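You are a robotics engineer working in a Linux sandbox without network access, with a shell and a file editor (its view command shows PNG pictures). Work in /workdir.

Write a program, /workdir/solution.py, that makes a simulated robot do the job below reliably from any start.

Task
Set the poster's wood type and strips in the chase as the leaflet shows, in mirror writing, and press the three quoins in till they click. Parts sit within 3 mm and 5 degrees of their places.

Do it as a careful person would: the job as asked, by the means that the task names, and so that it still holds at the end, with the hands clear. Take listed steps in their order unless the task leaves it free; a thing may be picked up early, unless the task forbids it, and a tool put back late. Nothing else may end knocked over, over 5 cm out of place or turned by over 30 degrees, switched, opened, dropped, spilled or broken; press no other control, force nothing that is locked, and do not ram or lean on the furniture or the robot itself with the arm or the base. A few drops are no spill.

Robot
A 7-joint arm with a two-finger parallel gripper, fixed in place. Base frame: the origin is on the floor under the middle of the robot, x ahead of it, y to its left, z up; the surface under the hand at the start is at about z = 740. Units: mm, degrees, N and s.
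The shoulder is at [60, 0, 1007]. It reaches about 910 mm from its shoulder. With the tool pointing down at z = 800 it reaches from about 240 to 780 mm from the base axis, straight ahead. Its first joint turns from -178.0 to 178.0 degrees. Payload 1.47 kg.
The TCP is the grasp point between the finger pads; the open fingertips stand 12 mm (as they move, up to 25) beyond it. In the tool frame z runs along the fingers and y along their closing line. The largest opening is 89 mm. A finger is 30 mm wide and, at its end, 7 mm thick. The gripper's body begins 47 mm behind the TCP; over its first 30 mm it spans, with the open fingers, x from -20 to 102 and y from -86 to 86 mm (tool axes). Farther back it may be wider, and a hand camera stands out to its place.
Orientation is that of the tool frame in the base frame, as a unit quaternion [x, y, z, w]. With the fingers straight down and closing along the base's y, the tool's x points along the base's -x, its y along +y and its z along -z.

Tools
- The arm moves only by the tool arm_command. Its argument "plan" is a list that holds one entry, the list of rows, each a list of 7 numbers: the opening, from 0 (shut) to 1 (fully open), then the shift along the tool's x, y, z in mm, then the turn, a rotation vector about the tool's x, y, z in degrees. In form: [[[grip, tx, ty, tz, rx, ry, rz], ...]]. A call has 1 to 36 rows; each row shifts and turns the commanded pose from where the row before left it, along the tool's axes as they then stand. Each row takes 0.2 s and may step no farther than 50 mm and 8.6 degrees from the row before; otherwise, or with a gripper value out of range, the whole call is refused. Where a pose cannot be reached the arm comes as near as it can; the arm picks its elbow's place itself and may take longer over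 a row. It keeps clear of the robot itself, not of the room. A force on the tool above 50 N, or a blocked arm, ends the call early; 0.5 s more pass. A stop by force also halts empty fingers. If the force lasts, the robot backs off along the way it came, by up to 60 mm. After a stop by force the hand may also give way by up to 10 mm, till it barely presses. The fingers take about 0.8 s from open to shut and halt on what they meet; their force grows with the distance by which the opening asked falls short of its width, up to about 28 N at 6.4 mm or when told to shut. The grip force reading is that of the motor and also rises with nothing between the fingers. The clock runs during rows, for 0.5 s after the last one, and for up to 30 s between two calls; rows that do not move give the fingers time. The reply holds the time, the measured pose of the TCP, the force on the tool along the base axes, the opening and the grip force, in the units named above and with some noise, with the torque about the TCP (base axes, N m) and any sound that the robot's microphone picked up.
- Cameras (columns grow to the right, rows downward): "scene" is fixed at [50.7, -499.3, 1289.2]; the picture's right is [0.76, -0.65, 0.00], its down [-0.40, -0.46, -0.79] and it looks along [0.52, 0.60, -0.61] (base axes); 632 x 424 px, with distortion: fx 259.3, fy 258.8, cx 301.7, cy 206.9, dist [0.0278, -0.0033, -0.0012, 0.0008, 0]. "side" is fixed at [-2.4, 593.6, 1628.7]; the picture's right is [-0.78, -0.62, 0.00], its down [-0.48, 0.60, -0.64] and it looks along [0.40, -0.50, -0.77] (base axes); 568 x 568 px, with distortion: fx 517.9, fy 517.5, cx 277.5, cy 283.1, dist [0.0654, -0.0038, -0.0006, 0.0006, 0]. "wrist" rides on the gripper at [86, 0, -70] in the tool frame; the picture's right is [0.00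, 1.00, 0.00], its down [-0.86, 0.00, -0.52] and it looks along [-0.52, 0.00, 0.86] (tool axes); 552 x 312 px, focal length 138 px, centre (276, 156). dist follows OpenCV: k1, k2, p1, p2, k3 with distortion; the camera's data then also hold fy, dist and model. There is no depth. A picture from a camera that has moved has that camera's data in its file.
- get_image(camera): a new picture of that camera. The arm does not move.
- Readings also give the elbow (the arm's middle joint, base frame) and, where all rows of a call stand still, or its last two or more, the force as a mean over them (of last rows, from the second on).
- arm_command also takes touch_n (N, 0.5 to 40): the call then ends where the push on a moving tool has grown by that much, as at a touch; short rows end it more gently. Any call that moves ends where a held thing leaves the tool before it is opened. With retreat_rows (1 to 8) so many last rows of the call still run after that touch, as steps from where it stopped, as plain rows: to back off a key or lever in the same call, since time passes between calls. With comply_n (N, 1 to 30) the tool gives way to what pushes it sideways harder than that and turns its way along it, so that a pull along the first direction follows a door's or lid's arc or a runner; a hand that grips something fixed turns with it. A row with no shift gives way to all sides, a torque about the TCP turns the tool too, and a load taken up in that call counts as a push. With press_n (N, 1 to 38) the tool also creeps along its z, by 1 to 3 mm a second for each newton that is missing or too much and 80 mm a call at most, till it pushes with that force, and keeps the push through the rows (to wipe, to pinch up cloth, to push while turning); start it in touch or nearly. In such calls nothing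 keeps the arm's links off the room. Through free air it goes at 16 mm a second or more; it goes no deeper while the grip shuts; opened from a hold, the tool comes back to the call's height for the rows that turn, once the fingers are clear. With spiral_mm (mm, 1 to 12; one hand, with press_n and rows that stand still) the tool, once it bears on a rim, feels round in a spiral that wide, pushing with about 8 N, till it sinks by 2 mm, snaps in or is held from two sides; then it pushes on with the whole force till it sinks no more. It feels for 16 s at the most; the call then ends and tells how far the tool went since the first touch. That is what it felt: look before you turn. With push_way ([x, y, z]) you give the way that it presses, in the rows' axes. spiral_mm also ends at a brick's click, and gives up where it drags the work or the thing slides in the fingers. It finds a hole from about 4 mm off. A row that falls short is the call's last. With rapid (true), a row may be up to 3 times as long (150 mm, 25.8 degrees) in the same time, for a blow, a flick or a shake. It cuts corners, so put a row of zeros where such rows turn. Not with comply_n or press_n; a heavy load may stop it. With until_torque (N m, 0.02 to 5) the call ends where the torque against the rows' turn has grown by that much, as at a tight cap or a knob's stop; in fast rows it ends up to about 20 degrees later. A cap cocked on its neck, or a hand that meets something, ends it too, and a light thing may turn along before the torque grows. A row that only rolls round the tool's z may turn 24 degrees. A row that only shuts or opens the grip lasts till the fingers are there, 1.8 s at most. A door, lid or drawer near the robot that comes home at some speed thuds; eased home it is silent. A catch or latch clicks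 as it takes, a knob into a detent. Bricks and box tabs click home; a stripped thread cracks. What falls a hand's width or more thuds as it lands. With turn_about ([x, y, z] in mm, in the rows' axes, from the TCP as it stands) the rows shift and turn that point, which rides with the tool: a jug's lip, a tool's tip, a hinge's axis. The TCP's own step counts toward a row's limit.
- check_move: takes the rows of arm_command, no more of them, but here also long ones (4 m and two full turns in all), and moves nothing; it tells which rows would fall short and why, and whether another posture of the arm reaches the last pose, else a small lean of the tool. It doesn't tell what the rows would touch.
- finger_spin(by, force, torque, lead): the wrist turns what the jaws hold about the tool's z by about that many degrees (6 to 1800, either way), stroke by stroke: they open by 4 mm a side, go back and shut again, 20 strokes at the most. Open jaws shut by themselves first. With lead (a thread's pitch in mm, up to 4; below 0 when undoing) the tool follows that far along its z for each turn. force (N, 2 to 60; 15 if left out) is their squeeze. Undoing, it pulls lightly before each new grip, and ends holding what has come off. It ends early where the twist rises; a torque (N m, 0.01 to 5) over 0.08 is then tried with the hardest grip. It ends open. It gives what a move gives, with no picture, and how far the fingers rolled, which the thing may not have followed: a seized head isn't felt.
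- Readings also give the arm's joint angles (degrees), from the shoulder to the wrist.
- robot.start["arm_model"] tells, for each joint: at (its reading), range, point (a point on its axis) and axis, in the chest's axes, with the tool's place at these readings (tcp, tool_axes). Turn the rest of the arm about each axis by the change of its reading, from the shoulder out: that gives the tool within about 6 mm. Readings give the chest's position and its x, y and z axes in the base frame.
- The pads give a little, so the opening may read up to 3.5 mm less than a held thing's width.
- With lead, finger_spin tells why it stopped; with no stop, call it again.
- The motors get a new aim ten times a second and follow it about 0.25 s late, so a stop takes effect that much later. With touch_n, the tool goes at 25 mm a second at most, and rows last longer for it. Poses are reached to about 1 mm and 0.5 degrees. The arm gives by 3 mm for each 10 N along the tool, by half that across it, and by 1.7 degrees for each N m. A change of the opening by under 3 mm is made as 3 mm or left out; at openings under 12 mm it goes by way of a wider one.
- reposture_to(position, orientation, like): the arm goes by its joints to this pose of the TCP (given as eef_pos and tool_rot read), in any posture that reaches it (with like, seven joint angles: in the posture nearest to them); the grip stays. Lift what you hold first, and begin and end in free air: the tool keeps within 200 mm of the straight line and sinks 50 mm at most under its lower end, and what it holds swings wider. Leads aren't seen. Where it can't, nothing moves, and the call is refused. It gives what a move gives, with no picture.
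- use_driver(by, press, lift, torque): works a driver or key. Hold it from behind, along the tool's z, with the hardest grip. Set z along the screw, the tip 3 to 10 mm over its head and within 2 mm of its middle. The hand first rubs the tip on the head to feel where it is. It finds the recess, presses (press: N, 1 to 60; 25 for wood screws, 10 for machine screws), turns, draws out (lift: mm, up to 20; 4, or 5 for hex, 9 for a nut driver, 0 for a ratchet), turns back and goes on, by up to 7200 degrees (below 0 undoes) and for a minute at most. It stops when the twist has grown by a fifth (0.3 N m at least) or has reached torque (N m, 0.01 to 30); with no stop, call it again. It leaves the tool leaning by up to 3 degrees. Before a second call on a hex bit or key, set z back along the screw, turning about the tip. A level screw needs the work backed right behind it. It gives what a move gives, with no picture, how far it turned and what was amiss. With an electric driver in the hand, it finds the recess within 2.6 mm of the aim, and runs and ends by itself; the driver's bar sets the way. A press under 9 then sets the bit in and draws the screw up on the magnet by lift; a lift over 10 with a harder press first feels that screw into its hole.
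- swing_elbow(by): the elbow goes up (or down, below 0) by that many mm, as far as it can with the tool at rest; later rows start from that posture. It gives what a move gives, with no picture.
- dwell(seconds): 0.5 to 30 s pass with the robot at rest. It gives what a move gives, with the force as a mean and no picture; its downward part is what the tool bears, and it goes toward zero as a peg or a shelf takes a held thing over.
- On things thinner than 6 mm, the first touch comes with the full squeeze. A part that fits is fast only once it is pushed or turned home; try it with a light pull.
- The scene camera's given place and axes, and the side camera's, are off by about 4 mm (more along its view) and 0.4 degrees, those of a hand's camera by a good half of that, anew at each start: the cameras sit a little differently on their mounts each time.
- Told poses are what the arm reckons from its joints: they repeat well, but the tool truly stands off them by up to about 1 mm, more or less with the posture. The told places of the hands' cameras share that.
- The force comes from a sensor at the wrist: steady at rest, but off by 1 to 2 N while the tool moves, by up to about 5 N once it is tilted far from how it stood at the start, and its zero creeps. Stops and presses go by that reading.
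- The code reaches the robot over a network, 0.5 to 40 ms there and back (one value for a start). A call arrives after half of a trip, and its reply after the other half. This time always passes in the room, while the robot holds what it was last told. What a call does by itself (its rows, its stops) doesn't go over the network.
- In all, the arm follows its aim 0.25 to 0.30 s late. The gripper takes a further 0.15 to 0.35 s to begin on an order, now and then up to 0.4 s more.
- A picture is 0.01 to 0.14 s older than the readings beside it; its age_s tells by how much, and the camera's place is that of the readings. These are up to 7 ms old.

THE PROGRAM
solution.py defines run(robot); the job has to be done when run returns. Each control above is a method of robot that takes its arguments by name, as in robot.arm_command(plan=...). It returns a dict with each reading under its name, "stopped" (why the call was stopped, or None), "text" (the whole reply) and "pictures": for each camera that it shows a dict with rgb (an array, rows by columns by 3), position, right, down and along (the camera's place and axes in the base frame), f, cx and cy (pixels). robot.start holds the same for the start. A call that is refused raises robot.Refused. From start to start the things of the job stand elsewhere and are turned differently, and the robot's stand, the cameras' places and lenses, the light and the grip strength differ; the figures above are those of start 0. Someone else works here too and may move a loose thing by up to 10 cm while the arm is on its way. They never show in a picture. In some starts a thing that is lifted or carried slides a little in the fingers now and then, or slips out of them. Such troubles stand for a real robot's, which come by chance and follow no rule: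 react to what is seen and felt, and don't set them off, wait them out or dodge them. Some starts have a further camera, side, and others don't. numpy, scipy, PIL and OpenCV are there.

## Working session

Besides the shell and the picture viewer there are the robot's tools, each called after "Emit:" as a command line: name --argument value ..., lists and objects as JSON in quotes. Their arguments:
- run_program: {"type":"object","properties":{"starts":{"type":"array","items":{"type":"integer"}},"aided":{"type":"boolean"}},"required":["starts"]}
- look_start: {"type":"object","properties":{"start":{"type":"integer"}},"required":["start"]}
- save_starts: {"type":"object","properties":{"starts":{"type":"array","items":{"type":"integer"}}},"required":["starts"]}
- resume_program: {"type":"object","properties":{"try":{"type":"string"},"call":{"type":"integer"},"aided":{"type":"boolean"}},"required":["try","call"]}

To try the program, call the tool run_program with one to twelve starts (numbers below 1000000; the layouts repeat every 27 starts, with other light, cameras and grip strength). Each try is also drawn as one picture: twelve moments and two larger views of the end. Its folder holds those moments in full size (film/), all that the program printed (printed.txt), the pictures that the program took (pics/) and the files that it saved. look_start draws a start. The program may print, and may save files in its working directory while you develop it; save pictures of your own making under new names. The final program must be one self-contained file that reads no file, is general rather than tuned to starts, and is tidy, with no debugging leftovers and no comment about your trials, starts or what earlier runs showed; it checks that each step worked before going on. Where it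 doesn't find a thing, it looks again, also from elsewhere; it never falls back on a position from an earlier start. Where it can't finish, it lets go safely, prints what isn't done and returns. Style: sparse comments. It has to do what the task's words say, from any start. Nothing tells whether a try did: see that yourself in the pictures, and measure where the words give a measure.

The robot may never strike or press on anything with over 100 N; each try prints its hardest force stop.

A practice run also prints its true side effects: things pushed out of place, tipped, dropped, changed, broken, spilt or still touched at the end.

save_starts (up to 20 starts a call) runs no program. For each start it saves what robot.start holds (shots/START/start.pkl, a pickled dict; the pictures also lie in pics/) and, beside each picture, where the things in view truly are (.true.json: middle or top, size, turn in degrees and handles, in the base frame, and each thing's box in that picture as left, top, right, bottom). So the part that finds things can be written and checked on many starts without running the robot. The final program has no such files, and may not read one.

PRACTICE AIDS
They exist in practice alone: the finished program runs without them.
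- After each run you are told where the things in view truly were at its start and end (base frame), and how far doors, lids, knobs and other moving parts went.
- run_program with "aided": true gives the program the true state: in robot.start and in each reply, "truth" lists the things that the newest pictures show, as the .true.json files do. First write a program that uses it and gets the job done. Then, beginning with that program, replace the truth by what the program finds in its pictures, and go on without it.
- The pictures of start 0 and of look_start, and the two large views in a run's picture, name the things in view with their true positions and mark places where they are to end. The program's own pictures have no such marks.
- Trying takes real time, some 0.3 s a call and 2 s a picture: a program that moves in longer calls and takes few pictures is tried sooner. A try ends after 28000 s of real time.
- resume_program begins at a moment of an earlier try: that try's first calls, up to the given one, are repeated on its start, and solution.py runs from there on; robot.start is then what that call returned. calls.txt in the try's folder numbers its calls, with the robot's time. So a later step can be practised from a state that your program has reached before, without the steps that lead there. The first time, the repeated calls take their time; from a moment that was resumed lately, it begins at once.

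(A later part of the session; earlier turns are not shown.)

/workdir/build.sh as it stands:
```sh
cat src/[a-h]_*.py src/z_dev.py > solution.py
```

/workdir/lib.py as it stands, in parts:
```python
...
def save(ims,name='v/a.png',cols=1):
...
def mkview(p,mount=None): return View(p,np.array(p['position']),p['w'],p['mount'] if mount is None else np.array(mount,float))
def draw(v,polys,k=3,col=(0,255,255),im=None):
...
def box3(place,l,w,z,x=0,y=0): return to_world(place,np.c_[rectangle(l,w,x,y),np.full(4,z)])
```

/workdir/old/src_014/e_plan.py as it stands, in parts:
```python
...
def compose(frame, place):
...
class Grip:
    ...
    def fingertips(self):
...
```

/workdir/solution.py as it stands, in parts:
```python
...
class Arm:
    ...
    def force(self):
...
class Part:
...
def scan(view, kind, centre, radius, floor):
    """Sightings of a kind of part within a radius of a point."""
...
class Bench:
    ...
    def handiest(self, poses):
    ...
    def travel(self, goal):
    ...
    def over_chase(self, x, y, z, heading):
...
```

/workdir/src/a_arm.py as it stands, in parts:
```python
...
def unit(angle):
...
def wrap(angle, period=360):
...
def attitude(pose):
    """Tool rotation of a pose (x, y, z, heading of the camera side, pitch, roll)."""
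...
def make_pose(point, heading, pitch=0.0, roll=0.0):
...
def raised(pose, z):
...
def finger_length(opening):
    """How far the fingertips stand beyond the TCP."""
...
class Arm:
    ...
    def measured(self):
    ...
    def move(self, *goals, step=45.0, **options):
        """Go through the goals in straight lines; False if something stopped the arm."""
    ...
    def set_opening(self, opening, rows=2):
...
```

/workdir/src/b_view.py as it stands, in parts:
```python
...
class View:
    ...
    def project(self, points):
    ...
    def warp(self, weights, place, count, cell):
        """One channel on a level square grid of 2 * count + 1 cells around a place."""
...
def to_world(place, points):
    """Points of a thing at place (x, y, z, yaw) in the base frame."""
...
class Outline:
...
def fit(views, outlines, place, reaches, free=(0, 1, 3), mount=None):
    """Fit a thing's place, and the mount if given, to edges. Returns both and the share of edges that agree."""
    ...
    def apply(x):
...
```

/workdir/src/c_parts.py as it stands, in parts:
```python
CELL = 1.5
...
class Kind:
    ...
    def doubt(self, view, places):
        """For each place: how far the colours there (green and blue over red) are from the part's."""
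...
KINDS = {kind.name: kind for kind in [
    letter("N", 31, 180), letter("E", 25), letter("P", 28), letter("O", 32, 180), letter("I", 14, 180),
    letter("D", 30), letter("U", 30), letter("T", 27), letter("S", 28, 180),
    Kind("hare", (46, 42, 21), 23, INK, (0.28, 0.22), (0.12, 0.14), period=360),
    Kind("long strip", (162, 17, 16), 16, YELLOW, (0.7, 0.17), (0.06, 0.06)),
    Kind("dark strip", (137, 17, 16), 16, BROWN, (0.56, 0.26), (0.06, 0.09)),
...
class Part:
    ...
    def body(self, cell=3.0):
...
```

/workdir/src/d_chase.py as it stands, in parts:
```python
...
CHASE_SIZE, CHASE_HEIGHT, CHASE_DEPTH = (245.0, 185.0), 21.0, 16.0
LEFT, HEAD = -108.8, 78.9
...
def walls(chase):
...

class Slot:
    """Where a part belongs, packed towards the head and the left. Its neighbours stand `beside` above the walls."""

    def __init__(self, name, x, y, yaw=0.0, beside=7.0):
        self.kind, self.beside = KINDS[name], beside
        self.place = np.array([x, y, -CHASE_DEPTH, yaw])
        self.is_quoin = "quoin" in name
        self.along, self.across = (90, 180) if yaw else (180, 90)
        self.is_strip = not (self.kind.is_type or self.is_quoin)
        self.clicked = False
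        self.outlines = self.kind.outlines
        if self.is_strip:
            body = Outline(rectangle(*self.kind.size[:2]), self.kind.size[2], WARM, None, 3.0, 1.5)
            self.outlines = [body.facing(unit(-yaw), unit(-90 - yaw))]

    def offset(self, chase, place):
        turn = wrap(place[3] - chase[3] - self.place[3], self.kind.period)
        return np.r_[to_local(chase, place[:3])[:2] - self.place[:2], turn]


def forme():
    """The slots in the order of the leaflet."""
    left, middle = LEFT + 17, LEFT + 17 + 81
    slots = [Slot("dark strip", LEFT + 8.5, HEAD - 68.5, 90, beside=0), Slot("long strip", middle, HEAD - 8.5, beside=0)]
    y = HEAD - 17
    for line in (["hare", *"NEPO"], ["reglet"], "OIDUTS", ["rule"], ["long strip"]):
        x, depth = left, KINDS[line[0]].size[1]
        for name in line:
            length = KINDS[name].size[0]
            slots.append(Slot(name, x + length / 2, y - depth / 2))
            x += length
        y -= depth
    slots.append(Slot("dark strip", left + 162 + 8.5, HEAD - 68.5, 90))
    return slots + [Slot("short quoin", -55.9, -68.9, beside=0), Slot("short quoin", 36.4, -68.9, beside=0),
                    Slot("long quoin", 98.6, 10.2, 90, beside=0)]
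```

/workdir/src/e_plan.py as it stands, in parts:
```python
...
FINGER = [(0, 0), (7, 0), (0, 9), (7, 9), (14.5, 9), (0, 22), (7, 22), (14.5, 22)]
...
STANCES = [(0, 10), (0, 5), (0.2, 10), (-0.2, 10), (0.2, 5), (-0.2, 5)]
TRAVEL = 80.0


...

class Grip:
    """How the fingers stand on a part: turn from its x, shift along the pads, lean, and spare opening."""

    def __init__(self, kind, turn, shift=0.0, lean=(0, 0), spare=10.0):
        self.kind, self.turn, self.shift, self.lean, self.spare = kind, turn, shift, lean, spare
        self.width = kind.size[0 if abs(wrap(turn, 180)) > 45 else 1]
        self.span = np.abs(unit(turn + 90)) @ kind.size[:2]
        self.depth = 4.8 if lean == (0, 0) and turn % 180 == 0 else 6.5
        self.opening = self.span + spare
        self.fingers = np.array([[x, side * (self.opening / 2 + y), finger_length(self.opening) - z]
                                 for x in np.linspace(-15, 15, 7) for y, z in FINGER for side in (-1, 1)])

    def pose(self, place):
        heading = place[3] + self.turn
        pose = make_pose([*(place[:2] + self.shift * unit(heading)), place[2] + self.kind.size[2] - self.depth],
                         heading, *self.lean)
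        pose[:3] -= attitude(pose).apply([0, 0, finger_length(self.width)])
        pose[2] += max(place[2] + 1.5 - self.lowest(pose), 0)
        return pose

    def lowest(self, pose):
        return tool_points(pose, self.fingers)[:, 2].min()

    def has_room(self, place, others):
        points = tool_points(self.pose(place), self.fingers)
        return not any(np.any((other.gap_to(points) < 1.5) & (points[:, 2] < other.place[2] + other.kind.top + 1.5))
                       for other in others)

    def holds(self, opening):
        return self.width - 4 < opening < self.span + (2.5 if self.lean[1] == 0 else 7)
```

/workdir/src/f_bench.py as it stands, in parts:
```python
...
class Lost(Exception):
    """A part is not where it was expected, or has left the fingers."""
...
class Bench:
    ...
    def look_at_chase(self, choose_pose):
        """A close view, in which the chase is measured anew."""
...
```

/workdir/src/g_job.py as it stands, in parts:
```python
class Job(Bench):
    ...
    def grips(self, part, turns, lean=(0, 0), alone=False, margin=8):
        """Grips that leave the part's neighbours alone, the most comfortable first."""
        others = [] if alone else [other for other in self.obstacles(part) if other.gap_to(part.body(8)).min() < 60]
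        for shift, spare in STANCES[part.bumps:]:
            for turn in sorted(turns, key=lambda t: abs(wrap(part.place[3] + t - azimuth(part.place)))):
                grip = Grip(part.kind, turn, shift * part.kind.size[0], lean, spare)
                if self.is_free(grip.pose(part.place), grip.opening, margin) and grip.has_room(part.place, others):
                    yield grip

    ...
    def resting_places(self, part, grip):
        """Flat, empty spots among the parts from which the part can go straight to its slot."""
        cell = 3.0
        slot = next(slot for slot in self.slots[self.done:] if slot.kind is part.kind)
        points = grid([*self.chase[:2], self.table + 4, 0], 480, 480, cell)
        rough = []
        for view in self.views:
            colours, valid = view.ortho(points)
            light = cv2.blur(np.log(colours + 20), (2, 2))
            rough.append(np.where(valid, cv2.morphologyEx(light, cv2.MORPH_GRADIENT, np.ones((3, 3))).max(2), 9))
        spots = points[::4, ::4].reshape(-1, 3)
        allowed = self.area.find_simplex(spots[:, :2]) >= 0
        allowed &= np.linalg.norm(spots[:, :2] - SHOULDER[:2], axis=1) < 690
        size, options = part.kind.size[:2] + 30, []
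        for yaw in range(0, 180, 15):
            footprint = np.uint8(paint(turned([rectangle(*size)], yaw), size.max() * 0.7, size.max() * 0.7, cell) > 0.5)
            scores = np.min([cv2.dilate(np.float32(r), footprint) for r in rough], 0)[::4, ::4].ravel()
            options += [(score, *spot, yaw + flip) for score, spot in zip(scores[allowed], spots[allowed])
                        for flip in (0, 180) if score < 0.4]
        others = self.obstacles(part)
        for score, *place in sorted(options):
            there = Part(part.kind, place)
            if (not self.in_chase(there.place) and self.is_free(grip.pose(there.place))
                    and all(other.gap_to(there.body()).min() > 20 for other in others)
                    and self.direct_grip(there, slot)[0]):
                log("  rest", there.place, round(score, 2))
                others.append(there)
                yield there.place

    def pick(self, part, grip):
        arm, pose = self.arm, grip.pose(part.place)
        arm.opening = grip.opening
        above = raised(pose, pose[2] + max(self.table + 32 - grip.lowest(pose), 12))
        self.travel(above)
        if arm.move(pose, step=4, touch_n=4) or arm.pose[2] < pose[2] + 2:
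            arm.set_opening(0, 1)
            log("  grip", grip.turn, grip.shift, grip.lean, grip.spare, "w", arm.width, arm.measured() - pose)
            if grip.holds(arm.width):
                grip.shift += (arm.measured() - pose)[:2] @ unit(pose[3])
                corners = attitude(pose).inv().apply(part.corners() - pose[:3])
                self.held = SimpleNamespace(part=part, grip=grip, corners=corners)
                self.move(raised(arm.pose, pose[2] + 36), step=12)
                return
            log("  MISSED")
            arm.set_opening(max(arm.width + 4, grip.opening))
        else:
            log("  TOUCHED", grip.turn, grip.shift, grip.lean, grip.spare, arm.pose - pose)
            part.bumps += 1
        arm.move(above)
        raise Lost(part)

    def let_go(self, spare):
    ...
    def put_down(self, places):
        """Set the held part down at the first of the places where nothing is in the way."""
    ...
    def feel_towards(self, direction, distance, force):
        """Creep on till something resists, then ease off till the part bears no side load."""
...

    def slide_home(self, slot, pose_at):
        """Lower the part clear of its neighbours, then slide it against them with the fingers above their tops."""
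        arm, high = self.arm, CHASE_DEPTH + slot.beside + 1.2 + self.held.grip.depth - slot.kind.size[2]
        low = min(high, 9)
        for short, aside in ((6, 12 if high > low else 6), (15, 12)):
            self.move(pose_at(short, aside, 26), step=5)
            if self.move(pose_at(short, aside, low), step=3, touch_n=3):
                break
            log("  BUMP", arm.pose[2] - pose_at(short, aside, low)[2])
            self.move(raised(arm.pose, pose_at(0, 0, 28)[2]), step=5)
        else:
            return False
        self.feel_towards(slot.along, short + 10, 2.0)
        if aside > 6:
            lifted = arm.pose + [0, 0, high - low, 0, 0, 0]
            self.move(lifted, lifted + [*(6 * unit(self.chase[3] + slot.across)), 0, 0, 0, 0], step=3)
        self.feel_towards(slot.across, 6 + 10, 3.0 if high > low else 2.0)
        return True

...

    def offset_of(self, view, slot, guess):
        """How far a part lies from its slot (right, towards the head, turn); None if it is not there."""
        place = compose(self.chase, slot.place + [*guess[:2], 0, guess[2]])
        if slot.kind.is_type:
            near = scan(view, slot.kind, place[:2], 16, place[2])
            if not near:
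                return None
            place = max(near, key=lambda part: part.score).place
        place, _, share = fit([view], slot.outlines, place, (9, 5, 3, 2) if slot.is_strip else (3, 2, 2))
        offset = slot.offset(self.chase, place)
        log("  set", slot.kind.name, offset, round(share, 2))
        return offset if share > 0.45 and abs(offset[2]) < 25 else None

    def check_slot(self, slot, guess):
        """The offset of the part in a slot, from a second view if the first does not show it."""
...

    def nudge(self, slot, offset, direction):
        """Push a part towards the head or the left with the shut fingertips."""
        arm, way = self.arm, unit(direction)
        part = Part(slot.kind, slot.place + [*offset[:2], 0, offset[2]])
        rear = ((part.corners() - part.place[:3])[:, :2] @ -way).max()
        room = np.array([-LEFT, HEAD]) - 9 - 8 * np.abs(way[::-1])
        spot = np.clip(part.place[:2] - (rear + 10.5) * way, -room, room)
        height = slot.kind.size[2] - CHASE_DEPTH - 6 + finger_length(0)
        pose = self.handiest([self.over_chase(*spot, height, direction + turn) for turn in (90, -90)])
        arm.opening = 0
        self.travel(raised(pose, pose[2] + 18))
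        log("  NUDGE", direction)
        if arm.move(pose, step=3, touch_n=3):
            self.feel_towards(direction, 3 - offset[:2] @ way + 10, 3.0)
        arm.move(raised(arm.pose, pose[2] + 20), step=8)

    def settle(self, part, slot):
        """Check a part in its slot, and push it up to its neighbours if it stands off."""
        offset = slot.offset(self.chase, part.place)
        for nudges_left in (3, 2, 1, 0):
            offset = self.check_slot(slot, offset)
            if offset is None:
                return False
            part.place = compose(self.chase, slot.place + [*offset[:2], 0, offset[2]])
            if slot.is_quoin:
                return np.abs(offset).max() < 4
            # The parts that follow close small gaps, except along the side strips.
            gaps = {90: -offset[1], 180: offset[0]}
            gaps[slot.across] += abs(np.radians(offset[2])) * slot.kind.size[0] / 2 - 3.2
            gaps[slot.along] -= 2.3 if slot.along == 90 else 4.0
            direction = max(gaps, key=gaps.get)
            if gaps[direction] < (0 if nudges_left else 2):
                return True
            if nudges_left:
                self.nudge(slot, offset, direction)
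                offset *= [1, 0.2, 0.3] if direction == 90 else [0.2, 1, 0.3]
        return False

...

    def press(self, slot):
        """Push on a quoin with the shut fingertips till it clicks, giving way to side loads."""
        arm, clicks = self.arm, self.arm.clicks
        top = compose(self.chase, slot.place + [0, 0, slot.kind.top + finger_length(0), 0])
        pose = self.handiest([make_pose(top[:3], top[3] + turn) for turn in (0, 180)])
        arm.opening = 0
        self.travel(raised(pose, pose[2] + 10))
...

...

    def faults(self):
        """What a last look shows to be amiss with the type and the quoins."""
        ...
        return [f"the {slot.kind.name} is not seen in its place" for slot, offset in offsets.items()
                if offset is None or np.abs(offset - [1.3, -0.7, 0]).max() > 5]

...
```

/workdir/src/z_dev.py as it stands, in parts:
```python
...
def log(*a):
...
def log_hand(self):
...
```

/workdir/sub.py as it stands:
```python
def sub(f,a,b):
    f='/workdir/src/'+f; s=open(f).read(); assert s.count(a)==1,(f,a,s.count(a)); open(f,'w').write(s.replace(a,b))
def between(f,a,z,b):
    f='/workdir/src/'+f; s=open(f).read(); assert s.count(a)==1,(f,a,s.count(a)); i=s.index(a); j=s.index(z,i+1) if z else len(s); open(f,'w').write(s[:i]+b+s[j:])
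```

```bash
cd /workdir && mkdir -p old/src_019 && cp src/*.py old/src_019/ && cat > e1.py <<'EOF'
from sub import *
sub('e_plan.py', '''TRAVEL = 80.0
''', '''# How far down a part's sides the fingertips reach: deep to carry it, shallow to set it between its neighbours.
DEEP, MEDIUM, SHALLOW = 13.5, 9.0, 4.8
TRAVEL = 80.0
''')
between('e_plan.py', '''class Grip:''', '''    def lowest(''', '''class Grip:
    """How the fingers stand on a part: turn from its x, shift along the pads, lean, spare opening and depth."""

    def __init__(self, kind, turn, shift=0.0, lean=(0, 0), spare=10.0, depth=SHALLOW):
        self.kind, self.turn, self.shift, self.lean, self.spare = kind, turn, shift, lean, spare
        self.width = kind.size[0 if abs(wrap(turn, 180)) > 45 else 1]
        self.span = np.abs(unit(turn + 90)) @ kind.size[:2]
        self.opening = self.span + spare
        self.fingers = np.array([[x, side * (self.opening / 2 + y), finger_length(self.opening) - z]
                                 for x in np.linspace(-15, 15, 7) for y, z in FINGER for side in (-1, 1)])
        self.depth = 0.0
        deepest = self.lowest(self.pose(np.zeros(4))) - 1.5
        self.least_depth = min(SHALLOW if lean == (0, 0) and turn % 180 == 0 else 6.5, deepest)
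        self.depth = np.clip(depth, self.least_depth, deepest)

    def pose(self, place):
        heading = place[3] + self.turn
        pose = make_pose([*(place[:2] + self.shift * unit(heading)), place[2] + self.kind.size[2] - self.depth],
                         heading, *self.lean)
        pose[:3] -= attitude(pose).apply([0, 0, finger_length(self.width)])
        return pose

''')
between('d_chase.py', 'class Slot:', '''        self.is_quoin =''', '''class Slot:
    """Where a part belongs, packed towards the head and the left.

    Its neighbours stand `beside` above the walls. The fingers have room to take it anew `aside` from here,
    where it rests `rest` above the floor.
    """

    def __init__(self, name, x, y, yaw=0.0, beside=7.0, aside=16.0, rest=0.0):
        self.kind, self.beside, self.aside, self.rest = KINDS[name], beside, aside, rest
        self.place = np.array([x, y, -CHASE_DEPTH, yaw])
''')
between('d_chase.py', 'def forme():', None, '''def forme():
    """The slots in the order of the leaflet."""
    left, on_lugs = LEFT + 17, dict(aside=17.7, rest=6)
    slots = [Slot("dark strip", LEFT + 8.5, HEAD - 68.5, 90, beside=0, aside=36)]
    y = HEAD
    for line, room in ((["long strip"], dict(beside=0)), (["hare", *"NEPO"], {}), (["reglet"], dict(aside=20)),
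                       ("OIDUTS", {}), (["rule"], {}), (["long strip"], on_lugs)):
        x, depth = left, KINDS[line[0]].size[1]
        for name in line:
            length = KINDS[name].size[0]
            slots.append(Slot(name, x + length / 2, y - depth / 2, **room))
            x += length
        y -= depth
    return slots + [Slot("dark strip", left + 162 + 8.5, HEAD - 68.5, 90, **on_lugs), Slot("short quoin", -55.9, -68.9),
                    Slot("short quoin", 36.4, -68.9), Slot("long quoin", 98.6, 10.2, 90)]
''')
sub('g_job.py', '''        """Grips that leave the part's neighbours alone, the most comfortable first."""''', '''        """Grips that leave the part's neighbours alone, the deepest and most comfortable first."""''')
sub('g_job.py', '''        for shift, spare in STANCES[part.bumps:]:''', '''        for depth, (shift, spare) in product((DEEP, MEDIUM, SHALLOW), STANCES[part.bumps:]):''')
sub('g_job.py', '''lean, spare)
                if self.is_free''', '''lean, spare, depth)
                if self.is_free''')
sub('g_job.py', 'there.body()).min() > 20', 'there.body()).min() > 23')
between('g_job.py', '''        if arm.move(pose, step=4, touch_n=4) or''', '''        arm.move(above)
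        raise Lost(part)''', '''        stopped = not arm.move(pose, step=4, touch_n=4)
        part.bumps += stopped
        if arm.pose[2] < pose[2] + grip.depth - grip.least_depth + 1.5:
            if stopped:
                log("  RIM", arm.pose[2] - pose[2])
                arm.move(raised(arm.pose, arm.pose[2] + 1))
            arm.set_opening(0, 1)
            log("  grip", grip.turn, grip.shift, grip.lean, grip.spare, grip.depth, "w", arm.width, arm.measured() - pose)
            if grip.holds(arm.width):
                grip.shift += (arm.measured() - pose)[:2] @ unit(pose[3])
                grip.depth -= arm.pose[2] - pose[2]
                corners = attitude(pose).inv().apply(part.corners() - arm.pose[:3])
                self.held = SimpleNamespace(part=part, grip=grip, corners=corners)
                self.move(raised(arm.pose, pose[2] + 36), step=12)
                return
            log("  MISSED")
            arm.set_opening(max(arm.width + 4, grip.opening))
        else:
            log("  TOUCHED", grip.turn, grip.shift, grip.lean, grip.spare, grip.depth, arm.pose - pose)
''')
between('g_job.py', '''    def slide_home(''', '''    def offset_of(''', '''    def take_by_top(self, slot, pose_at):
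        """Let the part down near its slot and take it anew by its top edges. How far short it stands, or None."""
        arm, grip, size = self.arm, self.held.grip, slot.kind.size
        for short in np.array([8, 16]) + max(15 - size[0] / 2, 0):
            above, low = (pose_at(short, slot.aside, tips) for tips in (OVER_FORME, slot.rest + size[2] - SHALLOW))
            self.move(above, step=8)
            self.move(low, step=3, touch_n=3)
            if arm.pose[2] < low[2] + SHALLOW:
                log("  stage", arm.pose[2] - low[2], arm.width)
                arm.set_opening(grip.width + 5, 1)
                arm.move(low, step=2, touch_n=3)
                arm.set_opening(0, 1)
                grip.depth = SHALLOW
                return short
            log("  BUMP", arm.pose[2] - low[2])
            self.move(raised(arm.pose, above[2]), step=5)
        return None

    def slide_home(self, slot, pose_at):
        """Slide the part against its neighbours, with the fingers above their tops."""
        arm, short = self.arm, self.take_by_top(slot, pose_at)
        if short is None:
            return False
        low = min(slot.kind.size[2] - SHALLOW + 9, CHASE_DEPTH + 8.2)
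        lift = max(CHASE_DEPTH + slot.beside + 1.2 - low, 0)
        self.move(pose_at(short, slot.aside, low), pose_at(short, 12, low), pose_at(6, 12, low), step=4, touch_n=4)
        self.feel_towards(slot.along, 16, 2.0)
        lifted = raised(arm.pose, arm.pose[2] + lift)
        self.move(lifted, lifted + [*(6 * unit(self.chase[3] + slot.across)), 0, 0, 0, 0], step=3, touch_n=4)
        self.feel_towards(slot.across, 16, 3.0 if lift else 2.0)
        return True

    def seat_quoin(self, slot, pose_at):
        """Lower a quoin between wall and forme, as far as the fingers can go."""
        arm, clicks = self.arm, self.arm.clicks
        entered = CHASE_DEPTH + slot.kind.size[2] - self.held.grip.depth - 2.5
        for aside in (0, 1.3, -1.3, 2.5, -2.5):
            above = pose_at(0, aside, OVER_FORME - 4)
            self.move(above, step=5)
            self.move(pose_at(0, aside, CHASE_DEPTH + 1.2), step=1.5, touch_n=5)
            log("  quoin", aside, arm.pose[2] - pose_at(0, 0, 0)[2], arm.force)
            if arm.pose[2] < pose_at(0, aside, entered)[2]:
                slot.clicked = arm.clicks > clicks
                return True
            log("  RETRY")
            self.move(raised(arm.pose, above[2]), step=5)
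        return False

    def insert(self, part, grip, slot, flip):
        """Carry a part to its slot. False if it had to be put down elsewhere."""
        def pose_at(short, aside, tips):
            offset = -short * unit(slot.along) - aside * unit(slot.across)
            return grip.pose(compose(self.chase, slot.place + [*offset, tips - slot.kind.size[2] + grip.depth, flip]))

        self.pick(part, grip)
        self.look_at_chase(lambda: pose_at(0, 0, OVER_FORME) if slot.is_quoin else pose_at(8, slot.aside, OVER_FORME))
        log_hand(self)
        if (self.seat_quoin if slot.is_quoin else self.slide_home)(slot, pose_at):
            part.place = compose(self.chase, slot.place + [0, 0, 0, flip])
            self.let_go(7)
            return True
        self.put_down(chain(islice(self.resting_places(part, grip), 2), [part.place]))
        return False

''')
sub('e_plan.py', 'TRAVEL = 80.0\n', '''# Heights: of the fingertips over the chase's floor before a part is lowered, and of the TCP over the table on its way.
OVER_FORME, TRAVEL = 45.0, 80.0
''')
EOF
python e1.py && sh build.sh && sed -n '/def offset_of/,/def check_slot/p' src/g_job.py; ls runs | tail -30; grep -n -B6 -A3 UNSEEN runs/019_start37/log.txt | head -60
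```

```text
    def offset_of(self, view, slot, guess):
        """How far a part lies from its slot (right, towards the head, turn); None if it is not there."""
        place = compose(self.chase, slot.place + [*guess[:2], 0, guess[2]])
        if slot.kind.is_type:
            near = scan(view, slot.kind, place[:2], 16, place[2])
            if not near:
                return None
            place = max(near, key=lambda part: part.score).place
        place, _, share = fit([view], slot.outlines, place, (9, 5, 3, 2) if slot.is_strip else (3, 2, 2))
        offset = slot.offset(self.chase, place)
        log("  set", slot.kind.name, offset, round(share, 2))
        return offset if share > 0.45 and abs(offset[2]) < 25 else None

    def check_slot(self, slot, guess):
012_start0
013_start0
014_start1
014_start2
014_start3
014_start4
014_start5
014_start6
015_start2
015_start3
015_start4
016_start2
017_start29
017_start31
017_start33
017_start34
017_start35
017_start36
018_start29
019_start37
019_start38
019_start39
019_start40
019_start41
019_start42
019_start56
019_start60
019_start61
019_start63
020_start42
74-[53|246]   seen I [ 397.7  260.5  744.2   95. ] 0.87 0.99 [ 0.9 -0.2  0.  -4. ]
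75-[53|246]   seen T [ 397.8  260.5  744.2   95. ] 0.70 0.63 [ 1.  -0.2  0.  -4. ]
76-[53|249]   grip 0 0.00 (0, 0) 10 w 42.00 [-0.5 -0.  -0.3 -0.1  0.1  0.1]
77-[54|252]   hand [-1.1 -2.5] 1.10 0.74 42.00
78-[54|257]   feel [ 0.4 -0.4  0.   1.5] 2
79-[54|260]   feel [ 0.1 -0.9  0.1  1. ] 2
80:[55|264]   UNSEEN
81:[56|266]   UNSEEN
82-[56|266] I [ 540.8   51.7  745.2  364.5]
83-[58|270]   seen I [ 538.9   52.8  745.2    4.3] 0.76 0.88 [  -1.9    1.1    0.  -360.2]
84:[59|272]   UNSEEN
85:[60|274]   UNSEEN
86-[60|274]   LOST I
87-[61|277]   SEARCH 1 [(array([ 538.9,   52.8,  744.2,    0. ]), np.float64(0.8))]
88-[61|277] I [ 538.9   52.8  744.2    0. ]
89-[63|281]   seen I [ 538.8   53.5  745.2    4.5] 0.76 0.97 [-0.1  0.7  1.   4.5]
90:[64|283]   UNSEEN
91:[65|285]   UNSEEN
92-[65|285]   LOST I
93-[66|288]   SEARCH 1 [(array([ 539.1,   52. ,  744.2,    9. ]), np.float64(0.8))]
94-[66|288] I [ 539.1   52.   744.2    9. ]
95-[68|292]   seen I [ 538.8   53.3  745.2    4.5] 0.79 0.98 [-0.2  1.3  1.  -4.5]
96:[69|294]   UNSEEN
97:[70|296]   UNSEEN
98-[70|296]   LOST I
99-[71|299]   SEARCH 1 [(array([ 538.8,   53.3,  744.2,    9. ]), np.float64(0.78))]
100-[71|299] I [ 538.8   53.3  744.2    9. ]
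101-[73|303]   seen I [ 538.9   53.4  745.2    4.5] 0.77 0.94 [ 0.1  0.1  1.  -4.5]
102:[74|305]   UNSEEN
103:[75|307]   UNSEEN
104-[75|307]   LOST I
105-[76|310]   SEARCH 1 [(array([ 539.1,   51.9,  744.2,    9. ]), np.float64(0.83))]
106-[87|332] SURVEY 11 missing []
107-[87|332] I [ 539.1   51.9  744.2    9. ]
108-[89|336]   seen I [ 538.9   53.5  745.2    4.4] 0.78 0.93 [-0.2  1.5  1.  -4.6]
109:[90|338]   UNSEEN
110:[91|340]   UNSEEN
111-[91|340]   LOST I
112-[92|343]   SEARCH 1 [(array([ 538.9,   52. ,  744.2,    0. ]), np.float64(0.76))]
113-[92|343] I [ 538.9   52.   744.2    0. ]
114-[94|347]   seen I [ 538.9   53.5  745.2    4.5] 0.76 0.98 [-0.   1.5  1.   4.5]
115:[95|349]   UNSEEN
116:[96|351]   UNSEEN
117-[96|351]   LOST I
118-[97|354]   SEARCH 1 [(array([ 538.9,   53.5,  744.2,    9. ]), np.float64(0.83))]
119-[97|354] I [ 538.9   53.5  744.2    9. ]
120-[99|358]   seen I [ 538.9   53.1  745.2    4.5] 0.74 0.96 [ 0.  -0.4  1.  -4.5]
121:[100|360]   UNSEEN
122:[101|362]   UNSEEN
123-[101|362]   LOST I
124-[102|365]   SEARCH 1 [(array([ 539.2,   51.6,  744.2,    9. ]), np.float64(0.81))]
125-[102|365] I [ 539.2   51.6  744.2    9. ]
126-[104|369]   seen I [ 538.9   53.   745.2    4.5] 0.80 0.88 [-0.3  1.4  1.  -4.5]
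127:[105|371]   UNSEEN
128:[106|373]   UNSEEN
129-[106|373]   LOST I
130-[107|376]   SEARCH 1 [(array([ 538.9,   53. ,  744.2,    9. ]), np.float64(0.82))]
131-[118|398] SURVEY 11 missing []
132-[118|398] I [ 538.9   53.   744.2    9. ]
133-[120|402]   seen I [ 538.7   52.8  745.2    4.5] 0.76 0.94 [-0.2 -0.2  1.  -4.5]
```

```bash
cd /workdir && grep -n "take_by_top\|OVER_FORME" src/*.py | head; cat > t36.py <<'EOF'
from lib import *
P=pickle.load(open('runs/019_start37/p.pkl','rb'))
slot=[s for s in forme() if s.kind.name=='I'][0]
ims=[]
for i in (54,55,58,59):
    p=P[i]; v=mkview(p); ch=p['chase']; place=compose(ch,slot.place); k=slot.kind
    count=int((16+k.size[0]/2+25)/CELL)
    best=[]
    for yaw in np.arange(0,180,k.turn_step):
        image=v.warp(k.weights,np.array([*place[:2],place[2]+k.top,yaw]),count,CELL)
        sc=cv2.matchTemplate(image,k.template,cv2.TM_CCOEFF_NORMED); r,c=np.unravel_index(sc.argmax(),sc.shape)
        loc=(np.array([c,r])-np.array(sc.shape[::-1])//2)*CELL
        pt=to_world([*place[:3],yaw],np.r_[loc,0]); best.append((sc.max(),*pt,yaw))
    b=max(best); pl,_,share=fit([v],slot.outlines,place,(3,2,2))
    print(i,np.array(b),k.doubt(v,np.array([b[1:]])),slot.offset(ch,pl),share)
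    im=draw(v,[box3(place,14,42,23)]); c=(v.project(place[:3]+[0,0,23])*3).astype(int); ims.append(im[max(c[1]-150,0):c[1]+150,c[0]-200:c[0]+200])
save(ims,cols=2)
EOF
python t36.py
```

```text
src/e_plan.py:14:OVER_FORME, TRAVEL = 45.0, 80.0
src/g_job.py:190:    def take_by_top(self, slot, pose_at):
src/g_job.py:194:            above, low = (pose_at(short, slot.aside, tips) for tips in (OVER_FORME, slot.rest + size[2] - SHALLOW))
src/g_job.py:210:        arm, short = self.arm, self.take_by_top(slot, pose_at)
src/g_job.py:227:            above = pose_at(0, aside, OVER_FORME - 4)
src/g_job.py:245:        self.look_at_chase(lambda: pose_at(0, 0, OVER_FORME) if slot.is_quoin else pose_at(8, slot.aside, OVER_FORME))
54 [  0.83 539.1   52.91 745.16   9.  ] [0.78] [ 1.82 -2.15 -0.1 ] 0.9852941176470589
55 [  0.86 539.14  51.96 745.16   0.  ] [0.35] [ 1.62 -0.81 -0.07] 1.0
58 [  0.8  538.95  53.27 745.16   0.  ] [0.87] [ 1.23 -1.55 -0.08] 0.9852941176470589
59 [  0.85 539.38  53.32 745.16   0.  ] [0.43] [ 1.7  -0.93 -0.09] 1.0
```

View /workdir/v/a.png

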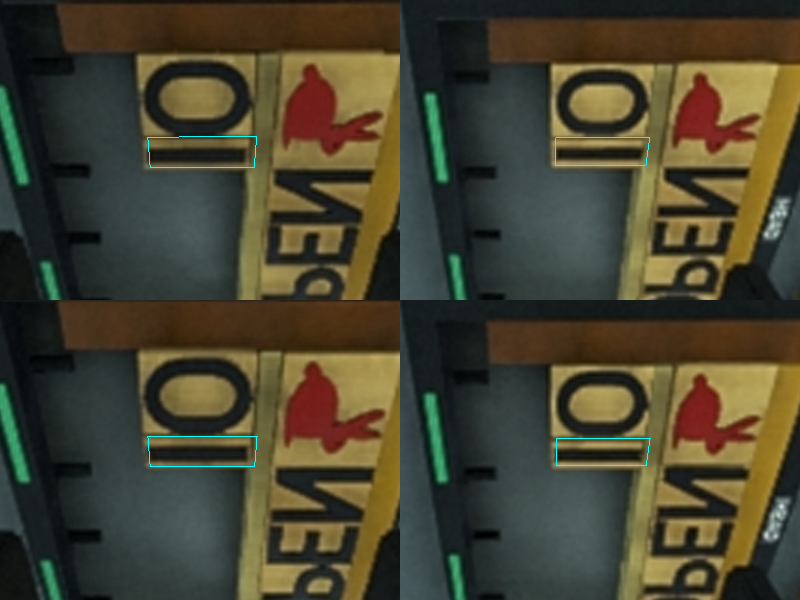

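```bash
cd /workdir && cat > e2.py <<'EOF'
from sub import *
between('g_job.py', '''        place = compose(self.chase, slot.place + [*guess[:2], 0, guess[2]])''', '''        offset = slot.offset(self.chase, place)''', '''        expected = compose(self.chase, slot.place + [*guess[:2], 0, guess[2]])
        sightings = scan(view, slot.kind, expected[:2], 16, expected[2]) if slot.kind.is_type else []
        fits = [fit([view], slot.outlines, start, (9, 5, 3, 2) if slot.is_strip else (3, 2, 2))
                for start in [expected] + [seen.place for seen in sightings]]
        place, _, share = max(fits, key=lambda result: result[2])
        least = 0.7 if slot.kind.is_type and not sightings else 0.45
''')
sub('g_job.py', 'return offset if share > 0.45 and', 'return offset if share > least and')
between('g_job.py', '''    def nudge(''', '''    def settle(''', '''    def nudge(self, slot, offset, direction):
        """Push a part up to its neighbours, or a quoin to the middle of its place, with the shut fingertips."""
        arm, way = self.arm, unit(direction)
        part = Part(slot.kind, slot.place + [*offset[:2], 0, offset[2]])
        rear = ((part.corners() - part.place[:3])[:, :2] @ -way).max()
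        spot, height, beyond = part.place[:2] - (rear + 10.5) * way, 1.2, 0.5
        if not slot.is_quoin:
            room = np.array([-LEFT, HEAD]) - 9 - 8 * np.abs(way[::-1])
            spot, height, beyond = np.clip(spot, -room, room), slot.kind.size[2] - CHASE_DEPTH - 6, 10
        pose = self.handiest([self.over_chase(*spot, height + finger_length(0), direction + turn) for turn in (90, -90)])
        arm.opening = 0
        self.travel(raised(pose, pose[2] + 18))
        log("  NUDGE", direction)
        if arm.move(pose, step=3, touch_n=3):
            self.feel_towards(direction, 3 - offset[:2] @ way + beyond, 3.0)
        arm.move(raised(arm.pose, pose[2] + 20), step=8)

''')
between('g_job.py', '''    def press(''', '''    def faults(''', '''    def press(self, slot, highest):
        """Push on a quoin till it clicks, giving way to side loads, unless it stands too high to be seated."""
        arm, clicks = self.arm, self.arm.clicks
        top = compose(self.chase, slot.place + [0, 0, slot.kind.top + finger_length(0), 0])
        pose = self.handiest([make_pose(top[:3], top[3] + turn) for turn in (0, 180)])
        arm.opening = 0
        self.travel(raised(pose, pose[2] + 12))
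        unloaded = arm.force
        arm.move(raised(pose, pose[2] - 3), step=1.5, touch_n=3)
        touch = arm.pose[2] - pose[2]  # dev
        if arm.pose[2] < pose[2] + highest:
            while arm.clicks == clicks and arm.force[2] - unloaded[2] < 40 and arm.pose[2] > pose[2] - 22:
                arm.move(arm.pose + [*(0.25 * (arm.force - unloaded)[:2]), -1.5, 0, 0, 0], step=1)
        log("  press", touch, arm.clicks > clicks, arm.force - unloaded, arm.pose - pose)
        arm.move(raised(arm.pose, pose[2] + 8), raised(pose, pose[2] + 15), step=6)
        slot.clicked = arm.clicks > clicks

    def lock_up(self):
        for highest, slot in product((3, 3, 3, 9), self.slots):
            if slot.is_quoin and not slot.clicked:
                offset = self.check_slot(slot, np.zeros(3))
                self.press(slot, highest)
                if not slot.clicked and offset is not None:
                    self.nudge(slot, offset, slot.along + 180 * (offset[:2] @ unit(slot.along) > 0))

''')
sub('g_job.py', '''np.abs(offset - [1.3, -0.7, 0]).max() > 5]''', '''np.any(np.abs(offset - [1.3, -0.7, 0]) > (5, 5, 10))]''')
EOF
python e2.py && sh build.sh && python -c "
import ast;ast.parse(open('solution.py').read())" && grep -h "press" runs/019_start*/log.txt | cut -c1-110 | head -30
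```

```text
[123|552]   press 1.15 True [-5.3 -2.5 21.7] [-2.8 -1.  -6.4  0.   0.   0. ]
[124|565]   press 1.33 True [-2.4 -1.6 19. ] [-3.1 -0.1 -7.7  0.   0.   0. ]
[125|578]   press 1.26 True [-1.7  0.  21.9] [ -4.8  -0.2 -10.7   0.    0.    0. ]
[111|499]   press 1.19 True [-2.8 -1.5 16.5] [-3.4 -1.6 -9.3  0.   0.   0. ]
[112|515]   press 1.30 True [-1.9 -0.2 26.5] [ -5.3  -1.8 -15.2   0.    0.    0. ]
[113|525]   press 1.41 True [-4.6 -0.8 16.5] [-2.2 -0.3 -6.1  0.   0.   0. ]
[102|513]   press 1.19 True [-0.8 -1.9 22.9] [ -2.9  -5.3 -15.3   0.    0.    0. ]
[103|528]   press 1.11 True [-0.9 -2.4 23.7] [ -2.4  -4.2 -13.9   0.    0.    0. ]
[104|540]   press 1.19 True [-2.3 -1.9 21.2] [-1.8 -3.2 -9.3  0.   0.   0. ]
[133|574]   press 1.11 True [-2.1 -3.5 18.2] [-1.2 -3.2 -9.4  0.   0.   0. ]
[134|591]   press 1.19 True [-1.7 -3.3 32.4] [ -5.1  -7.2 -16.8   0.    0.    0. ]
[135|602]   press 1.30 True [-2.6 -2.8 14.9] [-1.6 -1.7 -7.7  0.   0.   0. ]
[110|559]   press 1.30 True [-2.5 -0.6 25.9] [ -6.6  -3.1 -16.7   0.    0.    0. ]
[111|574]   press 1.11 True [-0.4 -0.6 20.6] [ -4.7  -2.2 -13.9   0.    0.    0. ]
[112|588]   press 1.19 True [-3.9 -1.6 26.2] [ -5.2  -1.  -12.3   0.    0.    0. ]
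[157|647]   press 1.19 True [-3.2 -0.2 24. ] [ -5.1  -0.3 -13.8   0.    0.    0. ]
[158|660]   press 1.48 True [-2.4  0.3 20.2] [ -4.8  -0.3 -10.5   0.    0.    0. ]
[159|671]   press 1.19 True [-2.5 -0.2 17.6] [-2.7 -0.3 -7.8  0.   0.   0. ]
[118|530]   press 1.37 True [-3.6  0.7 15.3] [-2.  -0.  -6.1  0.   0.   0. ]
[119|543]   press 1.26 True [-2.5  0.5 20.7] [ -4.7   1.5 -10.7   0.    0.    0. ]
[120|557]   press 1.37 True [-2.  -0.2 20.3] [ -4.7   0.3 -12.1   0.    0.    0. ]
```

Emit:
run_program --starts '[56,60,43]' --aided true

```text
start 56: the program ran to its end; ended at 940 s after 625 calls; force stops 0; side effects: none; picture: runs/021_start56/film.png
truly, at the start (base frame, mm): poster chase middle [567.0, 123.0, 750.0], turned 70.0 degrees; poster letter o block middle [761.0, 380.0, 752.0], turned -167.0 degrees; poster letter p block middle [468.0, 415.0, 756.0], turned -86.0 degrees; poster letter e block middle [468.0, 340.0, 756.0], turned 89.0 degrees; poster letter n block middle [394.0, 490.0, 756.0], turned -94.0 degrees; hare cut block middle [534.0, 497.0, 756.0], turned -36.0 degrees; poster letter s block middle [468.0, 490.0, 756.0], turned -88.0 degrees; poster letter t block middle [393.0, 389.0, 756.0], turned 26.0 degrees; poster letter u block middle [542.0, 415.0, 756.0], turned -93.0 degrees; poster letter d block middle [555.0, 328.0, 756.0], turned -119.0 degrees; poster letter i block middle [394.0, 340.0, 756.0], turned -91.0 degrees; poster letter o block middle [620.0, 440.0, 756.0], turned -91.0 degrees; long furniture strip middle [729.0, -256.0, 748.0], turned -68.0 degrees; long furniture strip middle [458.0, -185.0, 752.0], turned -88.0 degrees; dark furniture strip middle [584.0, -183.0, 752.0],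 turned -90.0 degrees; dark furniture strip middle [410.0, -186.0, 752.0], turned -90.0 degrees
truly, at the end (base frame, mm): poster chase middle [567.0, 123.0, 750.0], turned 70.0 degrees; poster letter o block middle [550.0, 49.0, 757.0], turned 70.0 degrees; poster letter p block middle [537.0, 160.0, 757.0], turned 70.0 degrees; poster letter e block middle [528.0, 135.0, 757.0], turned 70.0 degrees; poster letter n block middle [518.0, 108.0, 757.0], turned -110.0 degrees; hare cut block middle [505.0, 72.0, 757.0], turned 70.0 degrees; poster letter s block middle [595.0, 173.0, 757.0], turned -110.0 degrees; poster letter t block middle [585.0, 146.0, 757.0], turned 70.0 degrees; poster letter u block middle [576.0, 119.0, 757.0], turned 70.0 degrees; poster letter d block middle [565.0, 91.0, 757.0], turned 70.0 degrees; poster letter i block middle [558.0, 70.0, 757.0], turned -110.0 degrees; poster letter o block middle [548.0, 188.0, 757.0], turned -110.0 degrees; long furniture strip middle [610.0, 96.0, 753.0], turned -110.0 degrees; long furniture strip middle [498.0, 137.0, 753.0], turned 70.0 degrees; dark furniture strip middle [586.0, 201.0, 753.0], turned -20.0 degrees; dark furniture strip middle [524.0, 32.0, 753.0], turned -20.0 degrees
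The forme is set and the three quoins have clicked.
15 u v yaw tilt z min [-0.6 -1.5  0.   0.   0. ] max [ 1.4  0.1  0.   0.   0. ]
done 20 clicks 3 cpu 51 {'POSTURE': 1, 'NEIGHBOUR': 1}

start 60: the program ran to its end; ended at 1293 s after 773 calls; force stops 0; side effects: none; picture: runs/021_start60/film.png
truly, at the start (base frame, mm): poster chase middle [551.0, 113.0, 750.0], turned 164.0 degrees; poster letter o block middle [822.0, 394.0, 752.0], turned 28.0 degrees; poster letter p block middle [569.0, 407.0, 756.0], turned -1.0 degrees; poster letter e block middle [494.0, 367.0, 756.0], turned 115.0 degrees; poster letter n block middle [406.0, 563.0, 752.0], turned -87.0 degrees; hare cut block middle [606.0, 512.0, 756.0], turned 100.0 degrees; poster letter s block middle [506.0, 475.0, 756.0], turned 145.0 degrees; poster letter t block middle [419.0, 397.0, 756.0], turned 158.0 degrees; poster letter u block middle [617.0, 417.0, 756.0], turned 91.0 degrees; poster letter d block middle [421.0, 332.0, 756.0], turned 166.0 degrees; poster letter i block middle [438.0, 460.0, 756.0], turned 77.0 degrees; poster letter o block middle [655.0, 326.0, 756.0], turned -19.0 degrees; long furniture strip middle [860.0, -203.0, 748.0], turned -65.0 degrees; long furniture strip middle [508.0, -215.0, 752.0], turned -98.0 degrees; dark furniture strip middle [633.0, -183.0, 752.0], turned -91.0 degrees; dark furniture strip middle [459.0, -184.0, 752.0], turned -91.0 degrees
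truly, at the end (base frame, mm): poster chase middle [551.0, 113.0, 750.0], turned 164.0 degrees; poster letter o block middle [626.0, 102.0, 757.0], turned 164.0 degrees; poster letter p block middle [516.0, 81.0, 757.0], turned 164.0 degrees; poster letter e block middle [542.0, 74.0, 757.0], turned 164.0 degrees; poster letter n block middle [569.0, 66.0, 757.0], turned 164.0 degrees; hare cut block middle [606.0, 55.0, 757.0], turned 164.0 degrees; poster letter s block middle [499.0, 138.0, 757.0], turned 164.0 degrees; poster letter t block middle [526.0, 130.0, 757.0], turned 164.0 degrees; poster letter u block middle [554.0, 122.0, 757.0], turned 164.0 degrees; poster letter d block middle [582.0, 114.0, 757.0], turned 164.0 degrees; poster letter i block middle [604.0, 108.0, 757.0], turned -16.0 degrees; poster letter o block middle [487.0, 89.0, 757.0], turned -16.0 degrees; long furniture strip middle [574.0, 158.0, 753.0], turned 164.0 degrees; long furniture strip middle [541.0, 43.0, 753.0], turned -16.0 degrees; dark furniture strip middle [472.0, 127.0, 753.0], turned 74.0 degrees; dark furniture strip middle [645.0, 77.0, 753.0], turned 74.0 degrees
The forme is set and the three quoins have clicked.
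15 u v yaw tilt z min [-0.1 -2.   0.1  0.   0. ] max [ 1.7 -0.1  0.1  0.   0. ]
done 20 clicks 3 cpu 227 {'POSTURE': 3, 'STOP': 1, 'SLIP': 1, 'LOST': 9, 'SEARCH': 9, 'TOUCHED': 7, 'SURVEY': 2, 'NUDGE': 1}

start 43: the program ran to its end; ended at 980 s after 655 calls; force stops 0; side effects: none; picture: runs/021_start43/film.png
truly, at the start (base frame, mm): poster chase middle [543.0, 55.0, 750.0], turned -165.0 degrees; poster letter o block middle [716.0, 401.0, 752.0], turned 87.0 degrees; poster letter p block middle [468.0, 365.0, 756.0], turned -86.0 degrees; poster letter e block middle [389.0, 282.0, 756.0], turned 86.0 degrees; poster letter n block middle [369.0, 432.0, 756.0], turned -169.0 degrees; hare cut block middle [542.0, 440.0, 756.0], turned -93.0 degrees; poster letter s block middle [442.0, 518.0, 752.0], turned -73.0 degrees; poster letter t block middle [402.0, 361.0, 756.0], turned -167.0 degrees; poster letter u block middle [542.0, 365.0, 756.0], turned -93.0 degrees; poster letter d block middle [545.0, 272.0, 756.0], turned -178.0 degrees; poster letter i block middle [374.0, 505.0, 752.0], turned -82.0 degrees; poster letter o block middle [639.0, 425.0, 756.0], turned 40.0 degrees; long furniture strip middle [650.0, -229.0, 752.0], turned -89.0 degrees; long furniture strip middle [476.0, -230.0, 752.0], turned -89.0 degrees; dark furniture strip middle [602.0, -230.0, 752.0], turned -91.0 degrees; dark furniture strip middle [428.0, -230.0, 752.0], turned -91.0 degrees
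truly, at the end (base frame, mm): poster chase middle [543.0, 55.0, 750.0], turned -165.0 degrees; poster letter o block middle [614.0, 83.0, 757.0], turned -165.0 degrees; poster letter p block middle [530.0, 9.0, 757.0], turned -165.0 degrees; poster letter e block middle [556.0, 16.0, 757.0], turned -165.0 degrees; poster letter n block middle [583.0, 23.0, 757.0], turned -165.0 degrees; hare cut block middle [620.0, 33.0, 757.0], turned -165.0 degrees; poster letter s block middle [487.0, 50.0, 757.0], turned -165.0 degrees; poster letter t block middle [514.0, 57.0, 757.0], turned -165.0 degrees; poster letter u block middle [541.0, 64.0, 757.0], turned -165.0 degrees; poster letter d block middle [570.0, 72.0, 757.0], turned -165.0 degrees; poster letter i block middle [592.0, 77.0, 757.0], turned -165.0 degrees; poster letter o block middle [501.0, 2.0, 757.0], turned 15.0 degrees; long furniture strip middle [541.0, 105.0, 753.0], turned 15.0 degrees; long furniture strip middle [571.0, -10.0, 753.0], turned 15.0 degrees; dark furniture strip middle [469.0, 25.0, 753.0], turned -75.0 degrees; dark furniture strip middle [643.0, 71.0, 753.0], turned -75.0 degrees
The forme is set and the three quoins have clicked.
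15 u v yaw tilt z min [-0.6 -1.2  0.7  0.   0. ] max [ 0.5  0.5  0.7  0.   0. ]
done 20 clicks 3 cpu 41 {'POSTURE': 1, 'NUDGE': 7}
```

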